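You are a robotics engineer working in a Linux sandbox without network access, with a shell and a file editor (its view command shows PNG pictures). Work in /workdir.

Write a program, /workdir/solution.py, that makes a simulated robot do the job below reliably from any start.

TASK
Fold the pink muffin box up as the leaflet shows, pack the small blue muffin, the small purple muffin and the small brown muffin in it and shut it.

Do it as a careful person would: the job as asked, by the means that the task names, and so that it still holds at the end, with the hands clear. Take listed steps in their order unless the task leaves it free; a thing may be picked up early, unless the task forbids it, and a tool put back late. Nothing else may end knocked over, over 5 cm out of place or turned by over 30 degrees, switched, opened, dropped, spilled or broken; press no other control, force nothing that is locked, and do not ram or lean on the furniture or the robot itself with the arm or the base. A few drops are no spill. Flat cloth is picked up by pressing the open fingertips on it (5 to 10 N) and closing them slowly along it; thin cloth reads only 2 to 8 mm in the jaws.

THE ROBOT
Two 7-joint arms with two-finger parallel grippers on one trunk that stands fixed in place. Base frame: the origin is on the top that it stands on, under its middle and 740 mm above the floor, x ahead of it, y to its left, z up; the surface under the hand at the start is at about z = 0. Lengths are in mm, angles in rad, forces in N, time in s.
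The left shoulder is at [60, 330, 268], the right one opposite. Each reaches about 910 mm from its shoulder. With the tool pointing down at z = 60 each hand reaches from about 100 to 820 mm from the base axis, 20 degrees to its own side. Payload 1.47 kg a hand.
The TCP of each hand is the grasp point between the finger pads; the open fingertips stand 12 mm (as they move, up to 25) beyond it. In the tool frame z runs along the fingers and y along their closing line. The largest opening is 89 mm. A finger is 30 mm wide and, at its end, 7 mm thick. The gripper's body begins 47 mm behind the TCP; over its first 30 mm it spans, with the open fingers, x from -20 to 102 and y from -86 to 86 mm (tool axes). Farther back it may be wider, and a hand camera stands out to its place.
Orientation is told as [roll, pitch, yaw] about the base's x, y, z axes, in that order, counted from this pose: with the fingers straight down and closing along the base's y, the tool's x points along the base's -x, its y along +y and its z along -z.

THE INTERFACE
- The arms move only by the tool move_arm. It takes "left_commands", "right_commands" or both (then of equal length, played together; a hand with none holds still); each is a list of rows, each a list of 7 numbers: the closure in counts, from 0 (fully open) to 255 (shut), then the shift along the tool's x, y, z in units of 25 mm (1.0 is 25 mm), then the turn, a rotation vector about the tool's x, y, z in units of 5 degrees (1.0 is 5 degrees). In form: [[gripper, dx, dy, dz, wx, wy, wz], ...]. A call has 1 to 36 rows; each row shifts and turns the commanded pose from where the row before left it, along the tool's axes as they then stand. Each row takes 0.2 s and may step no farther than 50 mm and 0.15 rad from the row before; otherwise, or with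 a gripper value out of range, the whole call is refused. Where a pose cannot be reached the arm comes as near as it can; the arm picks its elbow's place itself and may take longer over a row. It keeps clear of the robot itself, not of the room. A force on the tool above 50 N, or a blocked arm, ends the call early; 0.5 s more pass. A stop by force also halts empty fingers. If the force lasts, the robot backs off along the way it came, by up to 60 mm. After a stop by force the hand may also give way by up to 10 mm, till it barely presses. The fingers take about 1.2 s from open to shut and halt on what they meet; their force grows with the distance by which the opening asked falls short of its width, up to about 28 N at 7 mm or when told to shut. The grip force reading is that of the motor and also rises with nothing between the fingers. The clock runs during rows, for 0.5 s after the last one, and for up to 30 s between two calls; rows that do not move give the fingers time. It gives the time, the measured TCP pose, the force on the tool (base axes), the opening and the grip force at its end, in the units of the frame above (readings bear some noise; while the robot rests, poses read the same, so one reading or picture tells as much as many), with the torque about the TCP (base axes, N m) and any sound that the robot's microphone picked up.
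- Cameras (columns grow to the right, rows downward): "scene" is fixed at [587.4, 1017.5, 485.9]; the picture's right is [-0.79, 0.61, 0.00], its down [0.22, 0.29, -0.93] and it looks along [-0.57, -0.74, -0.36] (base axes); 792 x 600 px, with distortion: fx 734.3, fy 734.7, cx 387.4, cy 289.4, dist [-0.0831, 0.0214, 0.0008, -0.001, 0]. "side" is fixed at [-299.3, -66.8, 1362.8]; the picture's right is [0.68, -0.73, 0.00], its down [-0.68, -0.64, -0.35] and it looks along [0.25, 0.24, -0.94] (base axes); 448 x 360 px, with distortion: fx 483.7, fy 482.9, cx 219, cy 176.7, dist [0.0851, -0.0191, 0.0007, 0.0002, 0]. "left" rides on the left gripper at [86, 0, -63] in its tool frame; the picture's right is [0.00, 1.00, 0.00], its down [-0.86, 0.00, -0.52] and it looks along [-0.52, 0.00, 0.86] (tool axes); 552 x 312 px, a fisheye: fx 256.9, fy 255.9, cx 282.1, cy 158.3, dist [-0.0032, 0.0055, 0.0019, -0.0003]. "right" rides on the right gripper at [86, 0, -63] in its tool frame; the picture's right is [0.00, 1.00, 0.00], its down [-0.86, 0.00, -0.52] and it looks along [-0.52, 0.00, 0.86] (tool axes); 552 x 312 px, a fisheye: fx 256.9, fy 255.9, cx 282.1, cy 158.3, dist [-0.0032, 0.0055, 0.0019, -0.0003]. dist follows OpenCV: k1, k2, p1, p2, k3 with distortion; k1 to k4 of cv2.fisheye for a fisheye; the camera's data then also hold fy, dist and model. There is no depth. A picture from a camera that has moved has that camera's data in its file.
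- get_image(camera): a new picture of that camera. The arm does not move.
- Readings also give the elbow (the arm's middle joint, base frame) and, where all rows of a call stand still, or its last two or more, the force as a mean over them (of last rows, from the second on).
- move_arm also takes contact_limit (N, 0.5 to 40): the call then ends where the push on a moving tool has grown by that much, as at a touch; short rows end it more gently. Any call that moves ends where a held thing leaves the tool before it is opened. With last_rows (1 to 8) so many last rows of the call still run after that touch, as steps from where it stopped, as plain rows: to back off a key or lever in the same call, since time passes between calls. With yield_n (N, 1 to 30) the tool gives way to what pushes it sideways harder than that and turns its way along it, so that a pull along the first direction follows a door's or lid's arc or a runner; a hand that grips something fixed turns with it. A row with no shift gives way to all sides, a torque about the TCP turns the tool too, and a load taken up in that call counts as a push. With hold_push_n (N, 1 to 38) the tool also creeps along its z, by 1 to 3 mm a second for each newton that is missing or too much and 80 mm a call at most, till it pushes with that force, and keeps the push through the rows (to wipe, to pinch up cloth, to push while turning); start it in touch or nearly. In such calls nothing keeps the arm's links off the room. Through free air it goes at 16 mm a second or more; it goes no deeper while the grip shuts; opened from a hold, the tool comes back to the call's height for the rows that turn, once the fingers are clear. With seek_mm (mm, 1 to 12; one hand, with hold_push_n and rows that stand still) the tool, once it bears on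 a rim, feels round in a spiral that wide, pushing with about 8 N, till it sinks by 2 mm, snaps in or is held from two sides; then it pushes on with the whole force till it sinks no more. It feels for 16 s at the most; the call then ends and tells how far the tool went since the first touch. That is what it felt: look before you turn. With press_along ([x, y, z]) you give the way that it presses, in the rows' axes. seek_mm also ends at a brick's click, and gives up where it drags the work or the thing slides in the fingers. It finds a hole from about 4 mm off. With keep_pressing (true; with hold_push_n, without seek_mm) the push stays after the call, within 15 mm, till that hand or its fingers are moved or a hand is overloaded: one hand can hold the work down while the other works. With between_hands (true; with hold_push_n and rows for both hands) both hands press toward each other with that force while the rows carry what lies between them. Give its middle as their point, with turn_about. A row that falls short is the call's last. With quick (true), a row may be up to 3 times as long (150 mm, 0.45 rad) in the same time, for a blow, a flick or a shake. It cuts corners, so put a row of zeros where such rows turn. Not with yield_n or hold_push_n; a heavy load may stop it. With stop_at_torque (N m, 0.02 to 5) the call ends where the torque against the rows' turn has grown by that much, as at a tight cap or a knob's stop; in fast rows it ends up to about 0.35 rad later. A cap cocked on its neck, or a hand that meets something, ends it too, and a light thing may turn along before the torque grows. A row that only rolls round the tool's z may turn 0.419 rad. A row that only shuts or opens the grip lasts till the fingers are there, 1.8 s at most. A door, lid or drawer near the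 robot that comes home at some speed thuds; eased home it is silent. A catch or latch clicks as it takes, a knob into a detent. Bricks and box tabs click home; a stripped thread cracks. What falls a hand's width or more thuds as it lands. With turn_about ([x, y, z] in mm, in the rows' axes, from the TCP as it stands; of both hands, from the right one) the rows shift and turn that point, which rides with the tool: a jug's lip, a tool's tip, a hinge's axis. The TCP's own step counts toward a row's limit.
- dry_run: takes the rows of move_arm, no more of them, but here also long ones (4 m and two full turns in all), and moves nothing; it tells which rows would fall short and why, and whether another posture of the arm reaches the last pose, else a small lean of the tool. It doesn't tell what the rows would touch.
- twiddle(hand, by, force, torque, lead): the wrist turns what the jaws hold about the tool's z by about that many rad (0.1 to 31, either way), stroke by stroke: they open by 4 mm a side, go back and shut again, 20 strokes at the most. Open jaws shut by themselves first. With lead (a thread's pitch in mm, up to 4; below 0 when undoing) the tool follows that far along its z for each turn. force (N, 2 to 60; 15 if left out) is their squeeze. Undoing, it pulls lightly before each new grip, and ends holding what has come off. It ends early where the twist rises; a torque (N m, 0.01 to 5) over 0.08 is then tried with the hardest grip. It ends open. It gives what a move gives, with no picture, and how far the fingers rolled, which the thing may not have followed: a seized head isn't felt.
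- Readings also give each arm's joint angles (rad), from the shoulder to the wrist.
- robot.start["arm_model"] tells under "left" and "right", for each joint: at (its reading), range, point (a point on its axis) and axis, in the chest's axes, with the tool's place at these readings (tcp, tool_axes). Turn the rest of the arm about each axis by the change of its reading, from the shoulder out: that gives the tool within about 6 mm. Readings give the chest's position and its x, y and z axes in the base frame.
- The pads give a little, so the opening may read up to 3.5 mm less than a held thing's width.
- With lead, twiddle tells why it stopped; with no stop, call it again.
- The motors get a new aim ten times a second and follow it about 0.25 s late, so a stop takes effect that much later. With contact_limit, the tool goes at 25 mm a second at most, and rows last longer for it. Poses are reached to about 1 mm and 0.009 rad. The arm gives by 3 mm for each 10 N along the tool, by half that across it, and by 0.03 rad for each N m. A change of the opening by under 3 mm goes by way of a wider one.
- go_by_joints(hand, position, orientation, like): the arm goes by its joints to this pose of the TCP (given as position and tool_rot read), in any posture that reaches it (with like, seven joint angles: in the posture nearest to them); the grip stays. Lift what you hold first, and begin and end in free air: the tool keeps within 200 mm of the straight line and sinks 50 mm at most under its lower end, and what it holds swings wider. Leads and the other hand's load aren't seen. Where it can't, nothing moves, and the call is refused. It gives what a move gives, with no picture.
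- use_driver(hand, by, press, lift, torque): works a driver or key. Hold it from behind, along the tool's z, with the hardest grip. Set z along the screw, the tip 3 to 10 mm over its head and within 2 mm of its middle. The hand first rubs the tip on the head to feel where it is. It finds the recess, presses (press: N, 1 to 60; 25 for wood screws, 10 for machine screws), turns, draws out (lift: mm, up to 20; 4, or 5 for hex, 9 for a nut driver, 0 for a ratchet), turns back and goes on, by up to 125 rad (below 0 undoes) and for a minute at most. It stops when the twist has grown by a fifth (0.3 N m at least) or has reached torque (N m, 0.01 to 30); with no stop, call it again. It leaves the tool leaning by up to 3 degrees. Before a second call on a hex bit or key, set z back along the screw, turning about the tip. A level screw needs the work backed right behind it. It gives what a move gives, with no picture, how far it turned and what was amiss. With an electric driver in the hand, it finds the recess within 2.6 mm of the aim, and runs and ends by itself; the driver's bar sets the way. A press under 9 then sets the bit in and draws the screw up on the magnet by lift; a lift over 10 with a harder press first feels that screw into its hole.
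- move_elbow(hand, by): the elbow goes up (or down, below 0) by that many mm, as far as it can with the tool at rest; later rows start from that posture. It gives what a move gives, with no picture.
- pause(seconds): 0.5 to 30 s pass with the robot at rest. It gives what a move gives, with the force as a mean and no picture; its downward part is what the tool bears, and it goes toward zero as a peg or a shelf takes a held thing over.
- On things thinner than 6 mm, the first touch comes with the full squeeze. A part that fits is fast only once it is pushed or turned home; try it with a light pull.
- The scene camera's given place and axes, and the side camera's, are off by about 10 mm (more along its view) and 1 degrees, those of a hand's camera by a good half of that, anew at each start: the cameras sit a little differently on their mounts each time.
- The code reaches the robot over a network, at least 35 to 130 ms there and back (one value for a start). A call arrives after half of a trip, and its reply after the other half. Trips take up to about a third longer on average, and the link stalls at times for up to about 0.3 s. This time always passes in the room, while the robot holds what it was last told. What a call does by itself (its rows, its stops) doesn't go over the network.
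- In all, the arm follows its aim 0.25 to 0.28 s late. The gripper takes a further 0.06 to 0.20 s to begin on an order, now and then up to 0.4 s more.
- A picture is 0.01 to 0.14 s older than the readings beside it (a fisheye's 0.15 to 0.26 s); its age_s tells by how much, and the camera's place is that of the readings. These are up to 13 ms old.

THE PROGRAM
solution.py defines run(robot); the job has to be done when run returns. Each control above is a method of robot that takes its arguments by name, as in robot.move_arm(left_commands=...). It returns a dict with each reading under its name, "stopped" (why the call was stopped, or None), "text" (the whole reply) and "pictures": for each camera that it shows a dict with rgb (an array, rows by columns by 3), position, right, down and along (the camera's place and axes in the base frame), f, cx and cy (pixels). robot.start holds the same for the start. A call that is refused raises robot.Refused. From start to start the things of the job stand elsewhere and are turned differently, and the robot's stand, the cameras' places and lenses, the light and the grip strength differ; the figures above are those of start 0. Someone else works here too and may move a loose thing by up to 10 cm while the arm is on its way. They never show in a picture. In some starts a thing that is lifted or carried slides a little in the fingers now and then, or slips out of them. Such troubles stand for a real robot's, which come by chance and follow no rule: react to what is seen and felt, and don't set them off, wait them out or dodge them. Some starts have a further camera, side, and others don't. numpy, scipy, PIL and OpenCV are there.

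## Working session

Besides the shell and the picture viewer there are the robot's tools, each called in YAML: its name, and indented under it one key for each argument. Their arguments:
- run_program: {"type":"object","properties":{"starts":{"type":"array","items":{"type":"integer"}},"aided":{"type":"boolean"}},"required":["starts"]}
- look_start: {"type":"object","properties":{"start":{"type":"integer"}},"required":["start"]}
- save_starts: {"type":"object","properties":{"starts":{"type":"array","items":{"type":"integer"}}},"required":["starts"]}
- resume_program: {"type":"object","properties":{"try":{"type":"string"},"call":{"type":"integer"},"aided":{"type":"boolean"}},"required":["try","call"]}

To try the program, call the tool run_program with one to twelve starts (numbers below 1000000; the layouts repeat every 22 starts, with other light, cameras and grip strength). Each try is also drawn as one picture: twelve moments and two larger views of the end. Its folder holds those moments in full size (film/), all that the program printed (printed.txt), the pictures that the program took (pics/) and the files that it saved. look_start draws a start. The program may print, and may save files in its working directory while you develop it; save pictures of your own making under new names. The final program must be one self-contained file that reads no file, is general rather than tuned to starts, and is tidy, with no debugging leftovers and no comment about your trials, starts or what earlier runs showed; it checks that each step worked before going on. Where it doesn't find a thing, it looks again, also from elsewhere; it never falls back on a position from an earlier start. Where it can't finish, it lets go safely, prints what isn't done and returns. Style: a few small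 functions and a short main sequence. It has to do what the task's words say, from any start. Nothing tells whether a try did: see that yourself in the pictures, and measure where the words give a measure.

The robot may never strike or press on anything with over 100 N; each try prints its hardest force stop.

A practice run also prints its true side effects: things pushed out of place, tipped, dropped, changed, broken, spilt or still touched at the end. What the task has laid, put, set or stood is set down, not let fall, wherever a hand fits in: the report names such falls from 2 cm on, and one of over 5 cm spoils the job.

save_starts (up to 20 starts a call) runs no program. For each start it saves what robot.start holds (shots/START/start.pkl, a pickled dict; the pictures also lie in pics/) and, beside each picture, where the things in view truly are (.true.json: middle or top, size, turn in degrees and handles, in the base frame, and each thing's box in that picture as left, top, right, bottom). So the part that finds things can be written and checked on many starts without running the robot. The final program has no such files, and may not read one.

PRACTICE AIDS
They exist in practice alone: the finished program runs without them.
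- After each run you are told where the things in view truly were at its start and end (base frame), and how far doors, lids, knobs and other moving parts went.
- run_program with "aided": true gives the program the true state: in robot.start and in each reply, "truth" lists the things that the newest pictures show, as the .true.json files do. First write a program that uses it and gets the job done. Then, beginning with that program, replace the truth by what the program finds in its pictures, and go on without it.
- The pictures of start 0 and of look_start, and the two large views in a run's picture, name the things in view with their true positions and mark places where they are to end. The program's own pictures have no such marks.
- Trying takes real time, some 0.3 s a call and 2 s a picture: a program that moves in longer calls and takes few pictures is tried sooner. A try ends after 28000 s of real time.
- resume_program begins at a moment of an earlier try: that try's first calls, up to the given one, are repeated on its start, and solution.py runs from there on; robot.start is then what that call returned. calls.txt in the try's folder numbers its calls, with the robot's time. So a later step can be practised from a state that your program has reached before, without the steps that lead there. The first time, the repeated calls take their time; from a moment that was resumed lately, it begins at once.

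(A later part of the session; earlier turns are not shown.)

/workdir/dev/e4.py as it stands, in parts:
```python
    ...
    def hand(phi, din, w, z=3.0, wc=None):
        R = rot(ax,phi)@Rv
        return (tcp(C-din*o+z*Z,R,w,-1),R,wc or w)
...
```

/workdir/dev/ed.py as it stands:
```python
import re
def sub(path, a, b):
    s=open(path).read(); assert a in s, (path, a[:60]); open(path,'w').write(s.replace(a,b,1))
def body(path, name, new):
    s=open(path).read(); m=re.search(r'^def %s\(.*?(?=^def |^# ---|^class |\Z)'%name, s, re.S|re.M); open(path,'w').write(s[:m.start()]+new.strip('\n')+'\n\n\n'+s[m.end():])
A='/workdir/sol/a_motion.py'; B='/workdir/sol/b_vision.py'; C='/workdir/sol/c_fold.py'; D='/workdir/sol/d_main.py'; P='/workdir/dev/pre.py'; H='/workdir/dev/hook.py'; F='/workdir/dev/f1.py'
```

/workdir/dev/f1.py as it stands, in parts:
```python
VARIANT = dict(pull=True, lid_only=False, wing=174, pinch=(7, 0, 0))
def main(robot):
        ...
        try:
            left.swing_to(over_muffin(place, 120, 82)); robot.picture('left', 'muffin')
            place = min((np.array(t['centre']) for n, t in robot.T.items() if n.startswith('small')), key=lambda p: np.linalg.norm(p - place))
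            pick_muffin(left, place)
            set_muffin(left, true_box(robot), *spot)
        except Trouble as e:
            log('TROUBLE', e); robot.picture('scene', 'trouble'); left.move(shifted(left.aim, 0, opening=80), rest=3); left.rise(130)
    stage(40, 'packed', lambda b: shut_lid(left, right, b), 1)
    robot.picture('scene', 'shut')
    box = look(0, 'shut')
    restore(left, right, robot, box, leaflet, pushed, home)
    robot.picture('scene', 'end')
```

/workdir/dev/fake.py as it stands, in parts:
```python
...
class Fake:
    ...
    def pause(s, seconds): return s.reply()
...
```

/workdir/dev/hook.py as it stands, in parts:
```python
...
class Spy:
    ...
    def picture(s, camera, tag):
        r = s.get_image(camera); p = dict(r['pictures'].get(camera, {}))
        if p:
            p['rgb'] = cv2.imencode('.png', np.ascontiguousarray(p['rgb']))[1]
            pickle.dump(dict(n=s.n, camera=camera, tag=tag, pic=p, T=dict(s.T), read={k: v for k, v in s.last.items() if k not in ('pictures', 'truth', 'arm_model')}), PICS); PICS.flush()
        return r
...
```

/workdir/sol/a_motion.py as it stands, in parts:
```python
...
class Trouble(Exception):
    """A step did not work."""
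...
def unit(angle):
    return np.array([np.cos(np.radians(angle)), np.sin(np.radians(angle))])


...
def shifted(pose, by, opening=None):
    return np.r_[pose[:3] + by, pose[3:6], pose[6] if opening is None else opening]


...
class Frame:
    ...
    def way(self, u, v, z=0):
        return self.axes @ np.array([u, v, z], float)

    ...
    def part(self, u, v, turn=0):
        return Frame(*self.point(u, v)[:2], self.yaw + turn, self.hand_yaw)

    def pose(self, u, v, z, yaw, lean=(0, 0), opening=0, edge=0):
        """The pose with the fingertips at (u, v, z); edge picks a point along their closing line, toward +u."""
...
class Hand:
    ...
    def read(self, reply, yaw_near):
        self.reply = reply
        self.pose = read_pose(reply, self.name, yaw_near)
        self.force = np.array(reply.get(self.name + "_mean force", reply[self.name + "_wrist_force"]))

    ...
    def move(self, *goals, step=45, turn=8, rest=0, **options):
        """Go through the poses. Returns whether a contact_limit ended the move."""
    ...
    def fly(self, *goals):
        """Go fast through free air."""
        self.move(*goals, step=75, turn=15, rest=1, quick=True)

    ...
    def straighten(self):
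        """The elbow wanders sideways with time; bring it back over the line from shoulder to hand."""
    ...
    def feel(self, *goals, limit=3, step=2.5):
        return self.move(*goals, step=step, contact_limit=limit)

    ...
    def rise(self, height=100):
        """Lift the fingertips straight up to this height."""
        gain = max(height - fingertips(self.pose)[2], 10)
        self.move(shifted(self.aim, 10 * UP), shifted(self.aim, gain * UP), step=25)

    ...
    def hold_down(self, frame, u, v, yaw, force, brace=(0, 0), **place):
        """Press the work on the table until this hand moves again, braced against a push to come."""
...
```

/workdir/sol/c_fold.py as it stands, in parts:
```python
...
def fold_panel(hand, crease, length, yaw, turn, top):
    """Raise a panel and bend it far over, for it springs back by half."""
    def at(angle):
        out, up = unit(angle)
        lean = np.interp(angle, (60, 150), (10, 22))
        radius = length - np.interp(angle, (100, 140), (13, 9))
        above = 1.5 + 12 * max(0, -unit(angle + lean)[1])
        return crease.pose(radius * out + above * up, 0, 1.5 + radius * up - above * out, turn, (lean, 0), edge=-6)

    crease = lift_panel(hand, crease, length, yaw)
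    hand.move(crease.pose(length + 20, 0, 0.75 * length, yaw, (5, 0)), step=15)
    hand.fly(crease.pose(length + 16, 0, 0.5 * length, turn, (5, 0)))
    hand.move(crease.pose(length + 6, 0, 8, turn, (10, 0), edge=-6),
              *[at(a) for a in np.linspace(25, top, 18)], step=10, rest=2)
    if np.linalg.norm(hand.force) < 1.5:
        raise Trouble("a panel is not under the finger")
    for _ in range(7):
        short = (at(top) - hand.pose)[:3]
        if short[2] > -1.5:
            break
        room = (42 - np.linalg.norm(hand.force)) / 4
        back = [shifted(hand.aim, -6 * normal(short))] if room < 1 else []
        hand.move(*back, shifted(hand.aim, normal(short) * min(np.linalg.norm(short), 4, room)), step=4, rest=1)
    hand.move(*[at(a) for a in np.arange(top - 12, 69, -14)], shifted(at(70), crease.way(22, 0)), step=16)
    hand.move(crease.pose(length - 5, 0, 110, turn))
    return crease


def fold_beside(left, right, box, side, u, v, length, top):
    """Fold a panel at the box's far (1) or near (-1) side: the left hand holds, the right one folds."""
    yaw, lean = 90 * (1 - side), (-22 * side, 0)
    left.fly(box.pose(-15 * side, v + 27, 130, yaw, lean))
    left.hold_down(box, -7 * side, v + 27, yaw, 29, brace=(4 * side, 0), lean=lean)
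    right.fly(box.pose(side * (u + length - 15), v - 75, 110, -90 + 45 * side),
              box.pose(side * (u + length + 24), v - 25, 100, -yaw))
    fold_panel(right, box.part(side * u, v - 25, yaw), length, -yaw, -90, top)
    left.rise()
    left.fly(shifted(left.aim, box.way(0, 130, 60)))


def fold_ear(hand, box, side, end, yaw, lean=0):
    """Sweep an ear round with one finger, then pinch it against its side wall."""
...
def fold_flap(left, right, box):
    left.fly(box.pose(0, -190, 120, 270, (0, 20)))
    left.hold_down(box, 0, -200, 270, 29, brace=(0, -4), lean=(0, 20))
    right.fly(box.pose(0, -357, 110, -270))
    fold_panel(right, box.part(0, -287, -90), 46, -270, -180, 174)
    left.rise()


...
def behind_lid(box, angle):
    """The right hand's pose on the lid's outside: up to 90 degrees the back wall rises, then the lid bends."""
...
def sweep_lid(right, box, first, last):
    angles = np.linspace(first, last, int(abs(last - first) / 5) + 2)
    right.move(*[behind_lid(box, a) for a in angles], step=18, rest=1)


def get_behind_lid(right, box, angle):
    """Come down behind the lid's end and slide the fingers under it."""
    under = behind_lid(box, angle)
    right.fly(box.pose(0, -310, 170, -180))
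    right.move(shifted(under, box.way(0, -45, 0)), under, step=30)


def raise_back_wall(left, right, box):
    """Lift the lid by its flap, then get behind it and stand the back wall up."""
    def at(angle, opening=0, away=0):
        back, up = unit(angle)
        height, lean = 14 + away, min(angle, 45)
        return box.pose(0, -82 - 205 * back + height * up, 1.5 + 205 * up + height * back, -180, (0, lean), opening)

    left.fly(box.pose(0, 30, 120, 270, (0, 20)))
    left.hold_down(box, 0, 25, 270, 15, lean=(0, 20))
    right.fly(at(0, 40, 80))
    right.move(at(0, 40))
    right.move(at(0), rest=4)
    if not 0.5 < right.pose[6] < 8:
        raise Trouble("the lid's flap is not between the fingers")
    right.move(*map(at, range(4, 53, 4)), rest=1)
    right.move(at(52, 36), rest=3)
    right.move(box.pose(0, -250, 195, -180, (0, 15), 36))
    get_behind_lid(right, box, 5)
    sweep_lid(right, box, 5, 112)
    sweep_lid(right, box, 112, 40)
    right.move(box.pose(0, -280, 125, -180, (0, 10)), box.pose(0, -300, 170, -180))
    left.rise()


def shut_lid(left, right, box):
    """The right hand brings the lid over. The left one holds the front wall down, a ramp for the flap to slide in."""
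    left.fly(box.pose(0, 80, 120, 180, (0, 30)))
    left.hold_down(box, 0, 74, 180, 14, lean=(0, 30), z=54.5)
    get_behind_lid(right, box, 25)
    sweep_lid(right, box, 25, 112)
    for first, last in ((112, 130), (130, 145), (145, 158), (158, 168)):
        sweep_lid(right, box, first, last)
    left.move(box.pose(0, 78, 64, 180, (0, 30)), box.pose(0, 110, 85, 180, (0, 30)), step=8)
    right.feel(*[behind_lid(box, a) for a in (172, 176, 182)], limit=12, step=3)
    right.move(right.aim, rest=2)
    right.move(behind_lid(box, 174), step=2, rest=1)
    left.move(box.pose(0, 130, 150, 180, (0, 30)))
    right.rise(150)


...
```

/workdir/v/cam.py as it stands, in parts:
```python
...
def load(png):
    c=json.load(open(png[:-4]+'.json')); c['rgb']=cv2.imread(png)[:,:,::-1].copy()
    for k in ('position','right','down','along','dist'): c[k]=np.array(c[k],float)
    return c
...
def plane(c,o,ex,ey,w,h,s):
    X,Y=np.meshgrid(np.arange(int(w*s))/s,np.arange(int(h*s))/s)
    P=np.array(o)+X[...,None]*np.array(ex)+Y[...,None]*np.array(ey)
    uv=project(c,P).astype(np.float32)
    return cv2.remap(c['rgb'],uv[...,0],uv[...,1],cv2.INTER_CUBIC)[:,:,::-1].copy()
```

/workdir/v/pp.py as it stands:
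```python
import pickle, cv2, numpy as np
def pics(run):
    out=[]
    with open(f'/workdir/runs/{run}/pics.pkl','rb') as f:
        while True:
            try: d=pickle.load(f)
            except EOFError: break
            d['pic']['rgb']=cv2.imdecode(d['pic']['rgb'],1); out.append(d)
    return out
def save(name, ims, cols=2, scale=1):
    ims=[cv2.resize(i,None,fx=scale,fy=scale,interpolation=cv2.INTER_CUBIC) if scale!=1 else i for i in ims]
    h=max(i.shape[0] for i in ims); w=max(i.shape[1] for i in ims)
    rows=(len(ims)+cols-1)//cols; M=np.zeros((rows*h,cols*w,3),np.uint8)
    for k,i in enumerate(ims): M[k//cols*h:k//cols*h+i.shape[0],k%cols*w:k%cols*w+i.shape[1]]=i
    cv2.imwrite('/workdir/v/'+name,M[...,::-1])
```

```bash
cd /workdir; cat > /tmp/e.py <<'E'
import sys; sys.path.insert(0,'dev')
from ed import *
sub(C,'''    def at(angle):
        out, up = unit(angle)
        lean = np.interp(angle, (60, 150), (10, 22))
        radius = length - np.interp(angle, (100, 140), (13, 9))
''','''    def at(angle, stage=None):
        out, up = unit(angle)
        lean = np.interp(stage or angle, (60, 150), (10, 22))
        radius = length - np.interp(stage or angle, (100, 140), (13, 9))
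''')
sub(C,'''    hand.move(*[at(a) for a in np.arange(top - 12, 69, -14)], shifted(at(70), crease.way(22, 0)), step=16)
''','''    back = [at(a, stage=180) for a in np.linspace(top, top / 2, 8)[1:]]
    hand.move(*back, shifted(back[-1], crease.way(16, 0, 6)), shifted(back[-1], crease.way(24, 0, 20)), step=12)
''')
sub(C,'''    left.fly(shifted(left.aim, box.way(0, 130, 60)))
''','''    left.fly(shifted(left.aim, box.way(0, 130, 60)))
    right.rise(150)
    right.straighten()
''')
sub(C,"46, -270, -180, 174)","46, -270, -180, VARIANT['flap'])")
body(C,'get_behind_lid','''
def get_behind_lid(right, box, angle):
    """Come down behind the lid's end and slide the fingers under it."""
    under = behind_lid(box, angle)
    right.fly(box.pose(0, -335, 170, -180))
    right.move(shifted(under, box.way(0, -65, 0)), under, step=30)
''')
body(C,'raise_back_wall','''
def raise_back_wall(left, right, box):
    """Lift the lid by its flap, then get behind it and stand the back wall up."""
    def at(angle, opening=0, away=0):
        back, up = unit(angle)
        lean = 0.55 * angle
        v, z = 205 * np.array([-back, up]) + (14 + away) * unit(90 - lean)
        return box.pose(0, v - 82, z + 1.5, -180, (0, lean), opening)

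    left.fly(box.pose(0, 30, 120, 270, (0, 20)))
    left.hold_down(box, 0, 25, 270, 15, lean=(0, 20))
    right.fly(at(0, 76, 80))
    right.move(at(0, 76))
    right.move(at(0), rest=6)
    if not 0.5 < right.pose[6] < 8:
        raise Trouble("the lid's flap is not between the fingers")
    right.move(*map(at, range(4, 69, 4)), *map(at, range(62, 31, -6)), rest=1)
    right.move(at(32, 60), rest=3)
    right.move(at(32, 60, 60))
    get_behind_lid(right, box, 10)
    sweep_lid(right, box, 10, 100)
    sweep_lid(right, box, 100, 40)
    right.move(box.pose(0, -290, 120, -180, (0, 0)), box.pose(0, -320, 170, -180))
    left.rise()
''')
body(C,'shut_lid','''
def on_lid(box, tilt, radius, lean, opening):
    """The right hand's forward finger bears on the lid, which stands open by tilt."""
    ahead, up = unit(tilt)
    above = 1.5 + 3.5 * abs(unit(lean - tilt)[1])
    return box.part(0, -82, -90).pose(above * up - radius * ahead, 0, 52.5 + radius * up + above * ahead,
                                      -180, (lean, 0), opening, edge=-opening / 2 - 3.5)


def astride_lid(box, tilt, gap=0):
    """As on_lid, with the other finger as a stop behind the back wall."""
    ahead, up = unit(tilt)
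    return on_lid(box, tilt, 86.9 - (1.5 + gap + 14.7 * up) / ahead, tilt + 11, 85)


def shut_lid(left, right, box):
    """The right hand brings the lid over; the left one keeps the box from sliding, then tucks the flap in."""
    def front(v, z, lean):
        return box.pose(0, v + 15 * unit(lean)[0], z - 15 * unit(lean)[1], 270, (0, lean), 56)

    def lower(*poses, limit=12):
        if right.feel(*poses, limit=limit, step=4):
            raise Trouble("the lid catches on the box")

    left.fly(front(100, 120, 30))
    left.move(front(94, 38, 30), front(84, 38, 30), step=20)
    get_behind_lid(right, box, 25)
    sweep_lid(right, box, 25, 120)
    lower(*[behind_lid(box, a) for a in range(125, 146, 5)])
    right.move(on_lid(box, 35, 98, 24, 30), on_lid(box, 35, 62, 30, 85), step=8, rest=2)
    lower(astride_lid(box, 33, 11), astride_lid(box, 31, 2))
    left.move(front(125, 45, 25), front(122, 72, 0))
    lower(astride_lid(box, 28), astride_lid(box, 25))
    left.move(front(85, 63, 0), step=4)
    left.move(front(67, 61, 12), step=4, rest=1)
    lower(*[astride_lid(box, a) for a in (22, 19, 16, 13.5)], limit=20)
    left.move(front(80, 66, 15), front(110, 110, 15), step=10)
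    lower(*[astride_lid(box, a) for a in (11, 8, 5)], limit=20)
    right.feel(*[astride_lid(box, a) for a in (4, 3, 2, 1, 0, -1, -2, -3, -4)], limit=8)
    right.move(right.aim, rest=2)
    right.move(astride_lid(box, 8, 8), step=3, rest=1)
    right.rise(150)
''')
s=open(F).read()
import re
s=s.replace("wing=174, pinch=(7, 0, 0))","wing=174, flap=128, pinch=(7, 0, 0))")
s=re.sub(r"VARIANT.update\(\{.*\}\.get", "VARIANT.update({152: dict(flap=118), 126: dict(flap=174), 138: dict(flap=140), 74: dict(flap=128), 170: dict(flap=140), 133: dict(flap=118), 161: dict(flap=174)}.get", s)
s=s.replace("    robot.picture('scene', 'shut')\n","    robot.picture('scene', 'shut'); robot.pause(20)\n")
s=s.replace("    robot.picture('scene', 'end')","    robot.pause(20); robot.picture('scene', 'end')")
open(F,'w').write(s)
E
python3 /tmp/e.py; cat dev/chk dev/fake.py; dev/mk f1; dev/chk 0 3 5 2>&1 | tail -40; sed -n '/muffins/,$p' runs/050_start3/log.txt | head -0; grep -n -A12 -B3 'TROUBLE' runs/050_start3/log.txt | cut -c1-190 | head -120
```

```text
#!/bin/bash
cd /workdir; for s in "$@"; do echo "== $s"; python3 dev/fake.py $s 2>&1 | grep -v -E "GAP (1[7-9]|20)|joint4': (0|-1|-2|-3|-4)\}|joint7': -[0-8]\}|wall': (0|-1)\}"| cut -c1-170 | tail -30; done
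"""kinematic stand-in: python3 dev/fake.py cx cy [rec.pkl to take the start from]"""
import sys, os, pickle, runpy, numpy as np
os.environ['FAKE']='1'; os.makedirs('/tmp/fake', exist_ok=True); os.chdir('/tmp/fake')
S = runpy.run_path('/workdir/solution.py'); globals().update({k: S[k] for k in ('Rot','rpy2R','R2rpy','Arm','HANDS','cloud','log','tool_axes')})
def RD(a,b,c): return tool_axes([0,0,0,c,0,0])
class Fake:
    Refused = RuntimeError
    def __init__(s):
        st = pickle.load(open('/workdir/shots/0/start.pkl', 'rb')); s.A = {h: Arm(h, st['arm_model'][h]) for h in HANDS}
        import json,glob
        st = pickle.load(open('/workdir/shots/%s/start.pkl' % sys.argv[1], 'rb')); T = {}
        for j in glob.glob('/workdir/shots/%s/pics/*.true.json' % sys.argv[1]):
            x = json.load(open(j))
            for t in (x if isinstance(x, list) else x['things']): T[t['name']] = t
        s.things = [t for n, t in T.items() if n.startswith('small') or 'leaflet' in n]; s.box = T['pink muffin box']['centre'][:2]; s.B = T['box leaflet']['centre'][1] < 0
        s.P = {h: (np.array(st[h + '_position']), rpy2R(st[h + '_tool_rot'])) for h in HANDS}
        if len(sys.argv) > 3:
            f = open(sys.argv[3], 'rb')
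            try:
                while 1: r = pickle.load(f)[1]; s.P = {h: (np.array(r[h + '_position']), rpy2R(r[h + '_tool_rot'])) for h in HANDS} if 'left_position' in r else s.P
            except EOFError: pass
        s.q = {h: np.array(st[h + '_joint angles']) for h in HANDS}; s.w = {h: 0 for h in HANDS}; s.t = 0
        s.start = s.reply(); s.start['pictures'] = {}; s.start['arm_model'] = st['arm_model']
    def reply(s, F=0):
        r = dict(stopped=None, text='', clock=s.t, pictures={}, truth=[dict(name='pink muffin box', centre=[*s.box, 2], yaw=180, tilt=0)] + s.things)
        for h in HANDS:
            r.update({h + '_position': s.P[h][0].copy(), h + '_tool_rot': R2rpy(s.P[h][1]), h + '_wrist_force': np.array([0, 0, max(F * 0.6, 1.6)]), h + '_grip_width': 52 if abs(s.w[h] - 46) < 0.01 else max(s.w[h], 7.5), h + '_joint angles': s.q[h].copy(), h + '_elbow': s.A[h].fk(s.q[h])[2][3], h + '_moment': np.zeros(3), h+'_grip_force': 0})
        return r
    def move_arm(s, left_commands=None, right_commands=None, **kw):
        for h, rows in zip(HANDS, (left_commands, right_commands)):
            if not rows: continue
            assert len(rows) <= 36; worst = {}
            for r in rows:
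                p, R = s.P[h]; d = np.array(r[1:4]) * 25; w = np.radians(np.array(r[4:]) * 5)
                assert np.linalg.norm(d) <= 50 * (1 + 2 * ('quick' in kw)) and (np.linalg.norm(w) <= 0.15 * (1 + 2 * ('quick' in kw)) or np.linalg.norm(w[:2]) < 1e-6), r
                if 'contact_limit' in kw and ((R @ d)[2] < -1 and (p + R @ [0, 0, S['tip_reach'](s.w[h])])[2] < 1 or (R @ d)[2] < -1 and r is rows[-1] or abs((R @ d)[2]) < 1 and r is rows[min(6, len(rows) - 1)]):
                    r = s.reply(); r['stopped'] = 'stopped in row 1: the force on the tool changed by as much as was asked'; return r
                s.P[h] = (p + R @ d, R @ Rot.from_rotvec(w).as_matrix()); s.w[h] = 88.9 * (1 - r[0] / 255)
                A = s.A[h]; q = s.q[h] = A.ik(s.q[h], *s.P[h], q0=s.q[h] * [1, 1, 0, 1, 1, 1, 1], k=0.05, it=20)
                C = cloud(*s.P[h], s.w[h], A.fk(q)[2]); W = np.vstack([C[:-40], C[-32:-24]])
                P, X = A.fk(q)[2:]; K = P[4] + X[4] * ((P[3] - P[4]) @ X[4])
                m = np.degrees(np.minimum(q - A.rng[:, 0], A.rng[:, 1] - q))
                for k, v in (('joint%d' % (m.argmin() + 1), m.min() - (15 if m.argmin() != 3 else 4)), ('column', (np.hypot(*(W[:, :2] - A.pt[0][:2]).T) - W[:, 3]).min() - 85), ('pole', (np.hypot(*W[:, :2].T) - W[:, 3]).min() - 75), ('wall', K[1] + 352 + 300 * s.B), ('far', 3 - np.linalg.norm(A.fk(q)[0] - s.P[h][0]))):
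                    if v < worst.get(k, 0): worst[k] = round(v)
            if 'press_along' in kw:
                p, R = s.P[h]; s.P[h] = (p + R @ np.array(kw['press_along']) * kw['hold_push_n'] * 0.2, R) if 0 else (p, R)
            if worst: log('  WARN', h, worst)
        s.t += 0.5 + 0.2 * len(left_commands or right_commands)
        return s.reply(kw.get('hold_push_n', 0))
    def go_by_joints(s, hand, position, orientation, like):
        s.P[hand] = (np.array(position), rpy2R(orientation)); s.q[hand] = np.array(like); return s.reply()
    def get_image(s, camera=0): return s.reply()
    def pause(s, seconds): return s.reply()
S['Hand'].press = lambda *a, **k: True
f = Fake(); S['run'](f); print('time', round(f.t))
L = open('log.txt').read().split('\n')
for i, l in enumerate(L):
    if 'WARN' in l or 'GAP' in l or 'TROUBLE' in l: print(l[:110], '>>', next((x for x in L[i:] if x.startswith('#')), '')[:40])
== 0
time 525
  GAP 16 [ 429.2 -126.6  217.8    0. ] [ 430.  -142.   221.2    0. ] row 4 >> #48 carry L[413.1 -10.1 110.1] w50 |
  GAP 16 [ 427.9 -126.6  223.4    0. ] [ 430.  -142.   221.2    0. ] row 0 >> #55 see L[420. -50. 214.5] w8 |
  WARN right {'pole': -7} >> #74 fold_panel R[219.2 -15. 60.2] w8 |
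  GAP 15 [323.3  14.   94.3   0. ] [338.5  13.   92.1   0. ] row 20 >> #184 seat R[465.7 13. 0. ] w8 row 1: TOU
  GAP 15 [323.3  14.   94.3   0. ] [338.6  13.1  95.3   0. ] row 21 >> #187 seat R[467.7 13.9 4.8] w8 row 1: TO
  GAP 15 [346.7  19.   94.3   0. ] [331.5  18.   92.1   0. ] row 19 >> #209 seat R[204.7 18. 0. ] w8 row 1: TOU
  GAP 15 [346.7  19.   94.3   0. ] [331.6  18.1  95.2   0. ] row 20 >> #212 seat R[204.1 19.1 4.2] w8 row 1: TO
TROUBLE packed the lid catches on the box >> #310 stage pic scene |
== 3
time 528
  WARN right {'joint4': -4, 'column': -6} >> #73 fold_panel R[ 219.4 -140. 60.2] w8 |
  GAP 15 [ 323.3 -170.    94.3    0. ] [ 338.5 -171.    92.1    0. ] row 19 >> #185 seat R[ 465.3 -171. 0. ] w8 row 1: 
  GAP 15 [ 323.3 -170.    94.3    0. ] [ 338.6 -170.9   95.2    0. ] row 22 >> #188 seat R[ 468.1 -170.5 4.4] w8 row 1:
  GAP 15 [ 380.  -165.    94.3    0. ] [ 364.8 -166.    92.1    0. ] row 19 >> #219 seat R[ 238. -166. 0.] w8 row 1: TO
  GAP 15 [ 380.  -165.    94.3    0. ] [ 364.9 -165.9   95.2    0. ] row 20 >> #222 seat R[ 237.8 -165.3 3.9] w8 row 1:
  WARN right {'joint4': -5, 'column': -9} >> #228 fold_panel R[ 261.7 -166. 53.2] w8 
TROUBLE packed the lid catches on the box >> #320 stage pic scene |
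  WARN right {'joint7': 0} >> #340 restore R[ 706. -176. 243.] w70 |
== 5
time 525
  WARN right {'joint4': -4, 'column': -6} >> #73 fold_panel R[ 219.4 -140. 60.2] w8 |
  GAP 15 [ 323.3 -222.    94.3    0. ] [ 338.5 -223.    92.1    0. ] row 19 >> #185 seat R[ 465.3 -223. 0. ] w8 row 1: 
  GAP 15 [ 323.3 -222.    94.3    0. ] [ 338.7 -223.    95.2    0. ] row 22 >> #188 seat R[ 468.2 -222.7 4.3] w8 row 1:
  GAP 15 [ 416.7 -217.    94.3    0. ] [ 401.5 -218.    92.1    0. ] row 19 >> #219 seat R[ 274.7 -218. 0. ] w8 row 1: 
  GAP 15 [ 416.7 -217.    94.3    0. ] [ 401.6 -217.9   95.2    0. ] row 19 >> #222 seat R[ 274.9 -217.5 3.9] w8 row 1:
  WARN right {'joint4': -5, 'column': -5} >> #227 fold_panel R[ 360. -218. 7.2] w8 |
  WARN right {'joint4': -8, 'column': -23} >> #228 fold_panel R[ 298.9 -218. 53.2] w8 
  WARN right {'joint4': -2, 'column': -3} >> #229 fold_panel R[ 293. -218. 109.5] w8 
  WARN left {'pole': -18} >> #281 swing_to L[ 69. 122. 120.1] w82 |
  WARN left {'joint4': -3, 'pole': -9} >> #284 pick_muffin L[ 69.1 122. 16.9] w52 
  WARN left {'joint4': -2, 'pole': -9} >> #285 pick_muffin L[ 69.1 122. 101.9] w52
  WARN left {'pole': 0} >> #286 swing_to L[437.1 14. 105.9] w52 |
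TROUBLE packed the lid catches on the box >> #320 stage pic scene |
435-#426 sweep_lid R[366.2 34.6 145.9] w0 | FW89 LID38
436-#427 sweep_lid R[371.2 46.2 136.4] w0 F[ -6 -21 37] | B(370,51 y3.0) FW90 IW95 LFE91 LW64 LS89 LID42 RFE91 RW85 WT84 bl(401,74,19) br(373,17,19) pu(178,210,21)
437-#428 sweep_lid R[370.2 47.7 132.7] w0 F[-2 -3 2] row 3: the force on the tool passed its limit at 51 N (the readings are from after the stop) | B(371,51 y3.0) IW98 LFE90 LW54 LID45 RFE90
438:TROUBLE packed the right hand was stopped in row 3 (right hand): the force on the tool passed its limit at 51 N (the readings are from after the stop); the commanded pose is now the meas
439-#429 stage pic scene | bl(401,74,20)
440-#430 stage R[371.6 48.4 134.4] w0 | bl(401,73,20)
441-#431 rise R[370.9 48.1 144.4] w0 | LW61 LID42 RW84
442-#432 stage L[366.4 124.3 56.2] w0 F[-1 1 4] |
443-#433 rise L[365.9 124.4 128.1] w0 | BW91 bl(401,74,20)
444-#434 stage L[365.7 252.6 167.7] w0 | BW90 LBE93 RBE93
445-#435 main pic scene |
446-#436 park R[ 427.6 -433.9 104.3] w0 | bl(401,73,20)
447-#437 see L[455.5 50.3 215. ] w0 | BW44 LID23 RW82
448-#438 see pic left |
449-#439 restore L[470.5 56.6 110.5] w70 |
450-#440 restore L[469.7 56.3 26.5] w70 |
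--
457-#447 restore R[ 479.7 -176.2 300.4] w70 |
458-#448 restore pic right |
459-#449 restore R[ 687.7 -175.3 288.8] w70 F[-5 0 2] row 10: the force on the tool passed its limit at 69 N (the readings are from after the stop) |
460:TROUBLE the right hand was stopped in row 10 (right hand): the force on the tool passed its limit at 69 N (the readings are from after the stop); the commanded pose is now the measured o
461-#450 run pic scene |
462-END 834.0
```

```bash
cd /workdir; python3 - <<'E'
import sys; sys.path.insert(0,'/workdir/v')
from pp import *
P=pics('050_start3')
print([(p['n'],p['camera'],p['tag']) for p in P][-14:])
save('a.png',[P[-1]['pic']['rgb'],P[-2]['pic']['rgb']],2,1)
E
sed -n '/#385 /,/#415 /p' runs/050_start3/log.txt | cut -c1-150; sed -n '/#440 /,$p' runs/050_start3/log.txt | cut -c1-150; grep leaf runs/050_start3/log.txt | cut -c1-250
```

```text
[(335, 'left', 'near wing'), (361, 'left', 'flap'), (381, 'left', 'back wall'), (383, 'left', 'muffins'), (385, 'left', 'muffin'), (395, 'left', 'muffin'), (406, 'left', 'muffin'), (417, 'left', 'packed'), (429, 'scene', 'trouble'), (435, 'scene', 'shut'), (438, 'left', 'shut'), (445, 'left', 'pushed'), (448, 'right', 'leaflet2'), (450, 'scene', 'trouble')]
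#385 main pic left |
#386 pick_muffin L[ 97.5 198.4 16.2] w82 |
#387 pick_muffin L[ 98.2 197.8 17. ] w53 | bl(98,198,21)
#388 pick_muffin L[ 98.2 198.4 102.3] w53 | bl(98,199,106)
#389 swing_to L[398. 67.8 106.1] w53 | bl(397,68,110)
#390 set_muffin L[397.5 67.3 23.5] w53 | bl(397,67,27)
#391 set_muffin L[397.7 67. 16. ] w53 row 7: TOUCH | bl(397,67,20)
#392 set_muffin L[398.1 67.1 17.3] w60 |
#393 rise L[397.2 67.6 109.5] w60 |
#394 swing_to L[186.6 198.1 120.4] w82 |
#395 main pic left |
#396 pick_muffin L[186.3 197.7 20. ] w85 F[-1 -2 5] | pu(173,199,20)
#397 pick_muffin L[187.9 195.4 26.7] w55 F[-2 1 16] | pu(180,204,23 t9)
#398 pick_muffin L[186.1 198.2 46.1] w46 F[1 0 1] row 4: LEFT | pu(178,208,21)
#399 pick_muffin L[185. 200.3 100. ] w46 |
#400 swing_to L[334.7 65.5 104.5] w46 |
#401 set_muffin L[333.9 66. 23. ] w46 |
#402 set_muffin L[333.5 66.4 11.6] w46 |
#403 set_muffin L[333.8 66.5 14.1] w61 |
#404 rise L[334.3 67.2 111. ] w61 |
#405 swing_to L[273.4 182.7 119.8] w82 |
#406 main pic left |
#407 pick_muffin L[273.1 184.5 16.2] w82 |
#408 pick_muffin L[272.9 184.3 17.1] w53 | br(274,184,21)
#409 pick_muffin L[272.1 183.7 102.6] w53 | br(273,184,106)
#410 swing_to L[367.1 11.5 104.8] w53 | br(367,11,109)
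#411 set_muffin L[366.5 12.5 22.7] w53 | br(367,12,27)
#412 set_muffin L[367.1 12.4 15.8] w53 row 8: TOUCH | br(367,12,20)
#413 set_muffin L[367.1 12.5 17.1] w61 |
#414 rise L[367.2 11.5 109.6] w61 |
#415 park R[ 430.2 -435.1 104.5] w0 |
#440 restore L[469.7 56.3 26.5] w70 |
#441 restore L[242.4 -31.2 26.8] w70 | B(148,-21 y0.0) BW43 RBE92 bl(183,1,20) br(150,-54,20)
#442 restore L[250.9 -30.3 116.7] w70 | LID22
#443 see L[236.1 -22.1 215.9] w0 |
#444 go_by_joints joints left [ 34. -17. 26. 130. 8. 65. 56.] -> [ 61. -15. 2. 131. 1. 64. 62.] |
#445 see pic left |
#446 restore L[329.9 329.8 299.1] w0 |
#447 restore R[ 479.7 -176.2 300.4] w70 |
#448 restore pic right |
#449 restore R[ 687.7 -175.3 288.8] w70 F[-5 0 2] row 10: the force on the tool passed its limit at 69 N (the readings are from after the stop) |
TROUBLE the right hand was stopped in row 10 (right hand): the force on the tool passed its limit at 69 N (the readings are from after the stop); the 
#450 run pic scene |
END 834.0
#1 rise L[382.1 260.9 333.7] w89 | B(74,-149 y-6.0) leaf(336,-176 y-89) bl(98,196,21) br(273,174,21) pu(187,193,21)
#3 push_leaflet R[ 300.9 -121.4 289.2] w14 |
#4 push_leaflet pic right |
#5 push_leaflet R[ 280.3 -119.7 290.2] w0 |
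#6 push_leaflet pic right |
#7 push_leaflet R[ 401.3 -538. 291.1] w0 |
#9 push_leaflet L[ 195.1 -176.2 20.6] w80 |
#10 push_leaflet L[ 501.4 -175.1 20.8] w80 F[-4 2 1] | leaf(604,-177 y-90)
#11 push_leaflet L[ 398.4 -175.9 109.9] w80 |
```

View /workdir/v/a.png

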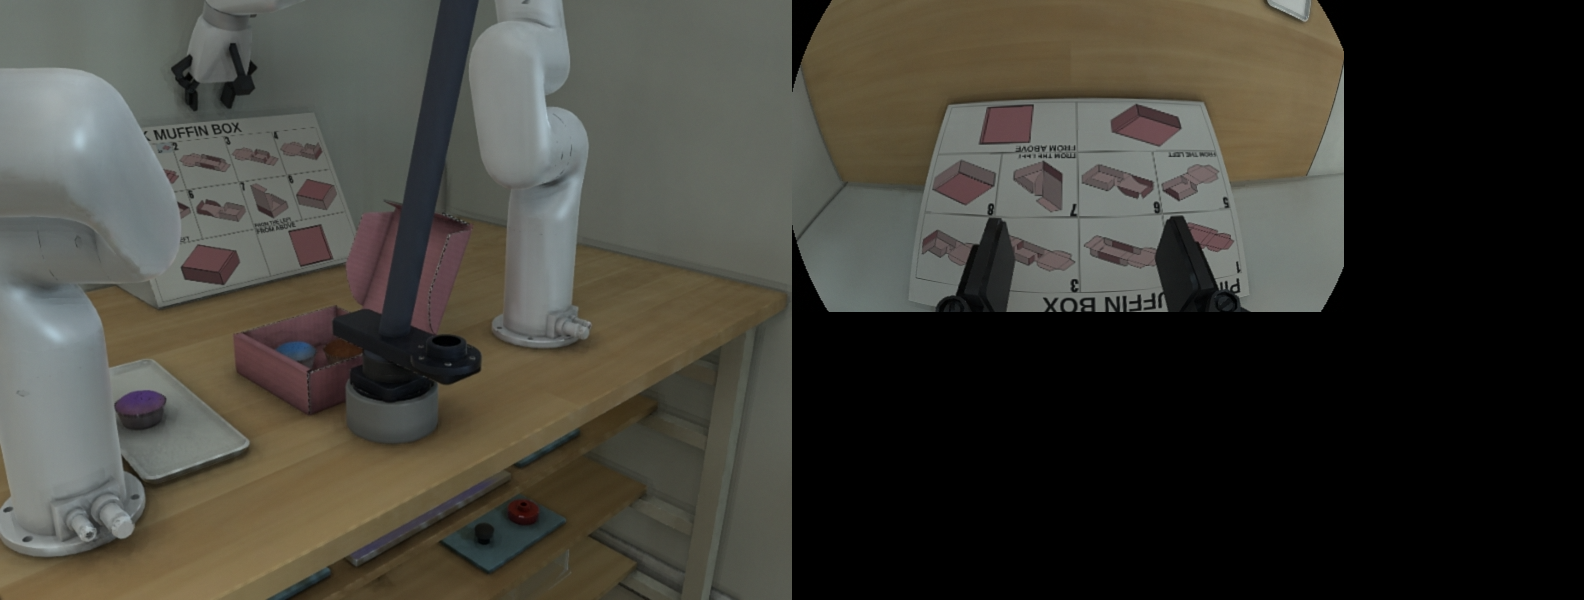

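```bash
cd /workdir; python3 - <<'E'
import sys,os,glob; sys.path.insert(0,'/workdir/v')
from pp import *; import cam
ims=[]
for s in range(20):
    best=[]
    for c in ('right','left','scene'):
        p=f'shots/{s}/pics/000_{c}.png'
        if not os.path.exists(p): continue
        C=cam.load(p)
        im=cam.plane(C,(780,600,0),(0,-1,0),(-1,0,0),1100,140,0.55)
        for x in (680,700,720,740): cv2.line(im,(0,int((780-x)*.55)),(15,int((780-x)*.55)),(0,0,255),1)
        for k in range(0,600,40): im[int(80*.55),k:k+6]=(0,255,0)
        cv2.putText(im,f'{s}{c[0]}',(20,70),0,0.5,(255,255,255),1)
        best.append(im[...,::-1])
    ims+=best
save('a.png',ims,3,1)
E
```

```text
(no output)
```

View /workdir/v/a.png

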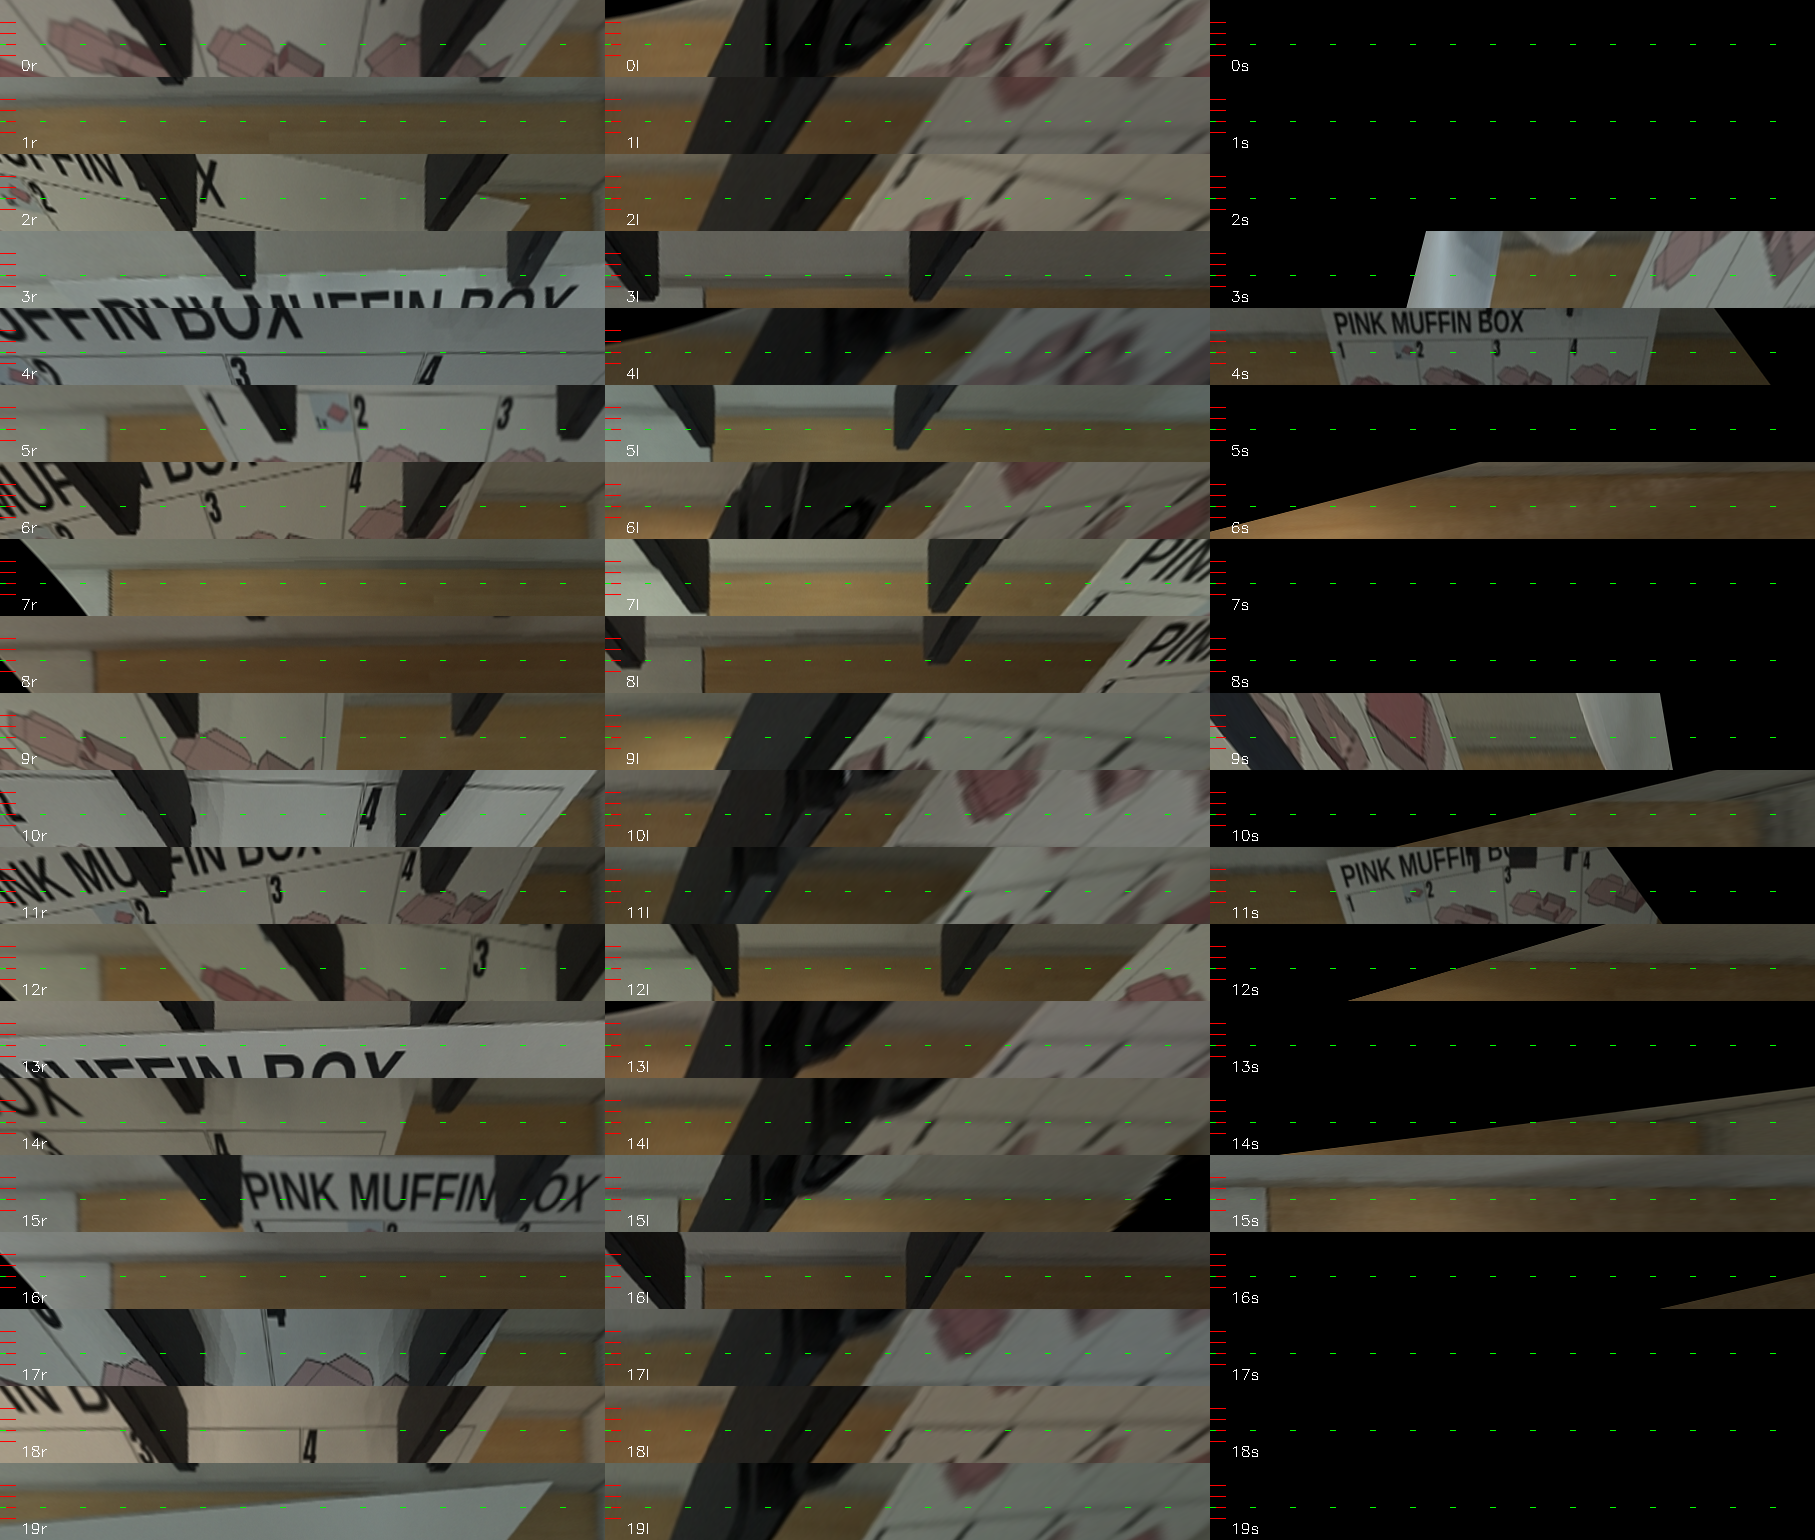

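```bash
cd /workdir; grep -n 'pu(' runs/050_start3/log.txt | cut -c1-200; python3 - <<'E'
import pickle
f=open('runs/050_start3/rec.pkl','rb')
while True:
    try: n,r=pickle.load(f)
    except EOFError: break
    if 393<=n<=398:
        print(n,r.get('clock'),r.get('left_position'),r.get('left_tool_rot'),[ (t['name'],t['centre']) for t in r.get('truth',[]) if 'small' in t['name'] or 'plat' in t['name'] or 'tray' in t['name']])
E
python3 - <<'E'
import sys; sys.path.insert(0,'/workdir/v')
from pp import *
P=pics('050_start3')
save('a.png',[p['pic']['rgb'] for p in P if p['tag'] in('muffins','muffin')],2,1.3)
E
```

```text
2:#1 rise L[382.1 260.9 333.7] w89 | B(74,-149 y-6.0) leaf(336,-176 y-89) bl(98,196,21) br(273,174,21) pu(187,193,21)
251:#249 carry L[411.8 42.7 22. ] w3 | B(335,43 y0.0) LS90 bl(98,198,21) br(273,183,21) pu(186,199,21)
405:#396 pick_muffin L[186.3 197.7 20. ] w85 F[-1 -2 5] | pu(173,199,20)
406:#397 pick_muffin L[187.9 195.4 26.7] w55 F[-2 1 16] | pu(180,204,23 t9)
407:#398 pick_muffin L[186.1 198.2 46.1] w46 F[1 0 1] row 4: LEFT | pu(178,208,21)
436:#427 sweep_lid R[371.2 46.2 136.4] w0 F[ -6 -21 37] | B(370,51 y3.0) FW90 IW95 LFE91 LW64 LS89 LID42 RFE91 RW85 WT84 bl(401,74,19) br(373,17,19) pu(178,210,21)
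393 738.7 [404.0, 67.7, 129.4] [0.0, -0.331, -3.124] [('small blue muffin', [397.0, 67.0, 20.0]), ('small purple muffin', [186.0, 199.0, 21.0]), ('small brown muffin', [273.0, 184.0, 21.0])]
394 740.8 [188.2, 196.4, 135.1] [0.001, -0.157, 2.338] [('small blue muffin', [397.0, 67.0, 20.0]), ('small purple muffin', [186.0, 199.0, 21.0]), ('small brown muffin', [273.0, 184.0, 21.0]), ('long platter', [186.0, 196.0, 6.0])]
395 None None None [('small blue muffin', [397.0, 67.0, 20.0]), ('small purple muffin', [186.0, 199.0, 21.0]), ('small brown muffin', [273.0, 184.0, 21.0]), ('long platter', [186.0, 196.0, 6.0])]
396 743.0 [188.0, 196.2, 33.7] [0.009, -0.164, 2.335] [('small blue muffin', [397.0, 67.0, 20.0]), ('small purple muffin', [173.0, 199.0, 20.0]), ('small brown muffin', [273.0, 184.0, 21.0]), ('long platter', [186.0, 196.0, 6.0])]
397 744.6 [190.6, 193.0, 48.5] [0.014, -0.164, 2.333] [('small blue muffin', [397.0, 67.0, 20.0]), ('small purple muffin', [180.0, 204.0, 23.0]), ('small brown muffin', [273.0, 184.0, 21.0]), ('long platter', [186.0, 196.0, 6.0])]
398 745.9 [188.8, 195.5, 69.3] [0.0, -0.163, 2.339] [('small blue muffin', [397.0, 67.0, 20.0]), ('small purple muffin', [178.0, 208.0, 21.0]), ('small brown muffin', [273.0, 184.0, 21.0]), ('long platter', [186.0, 196.0, 6.0])]
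```

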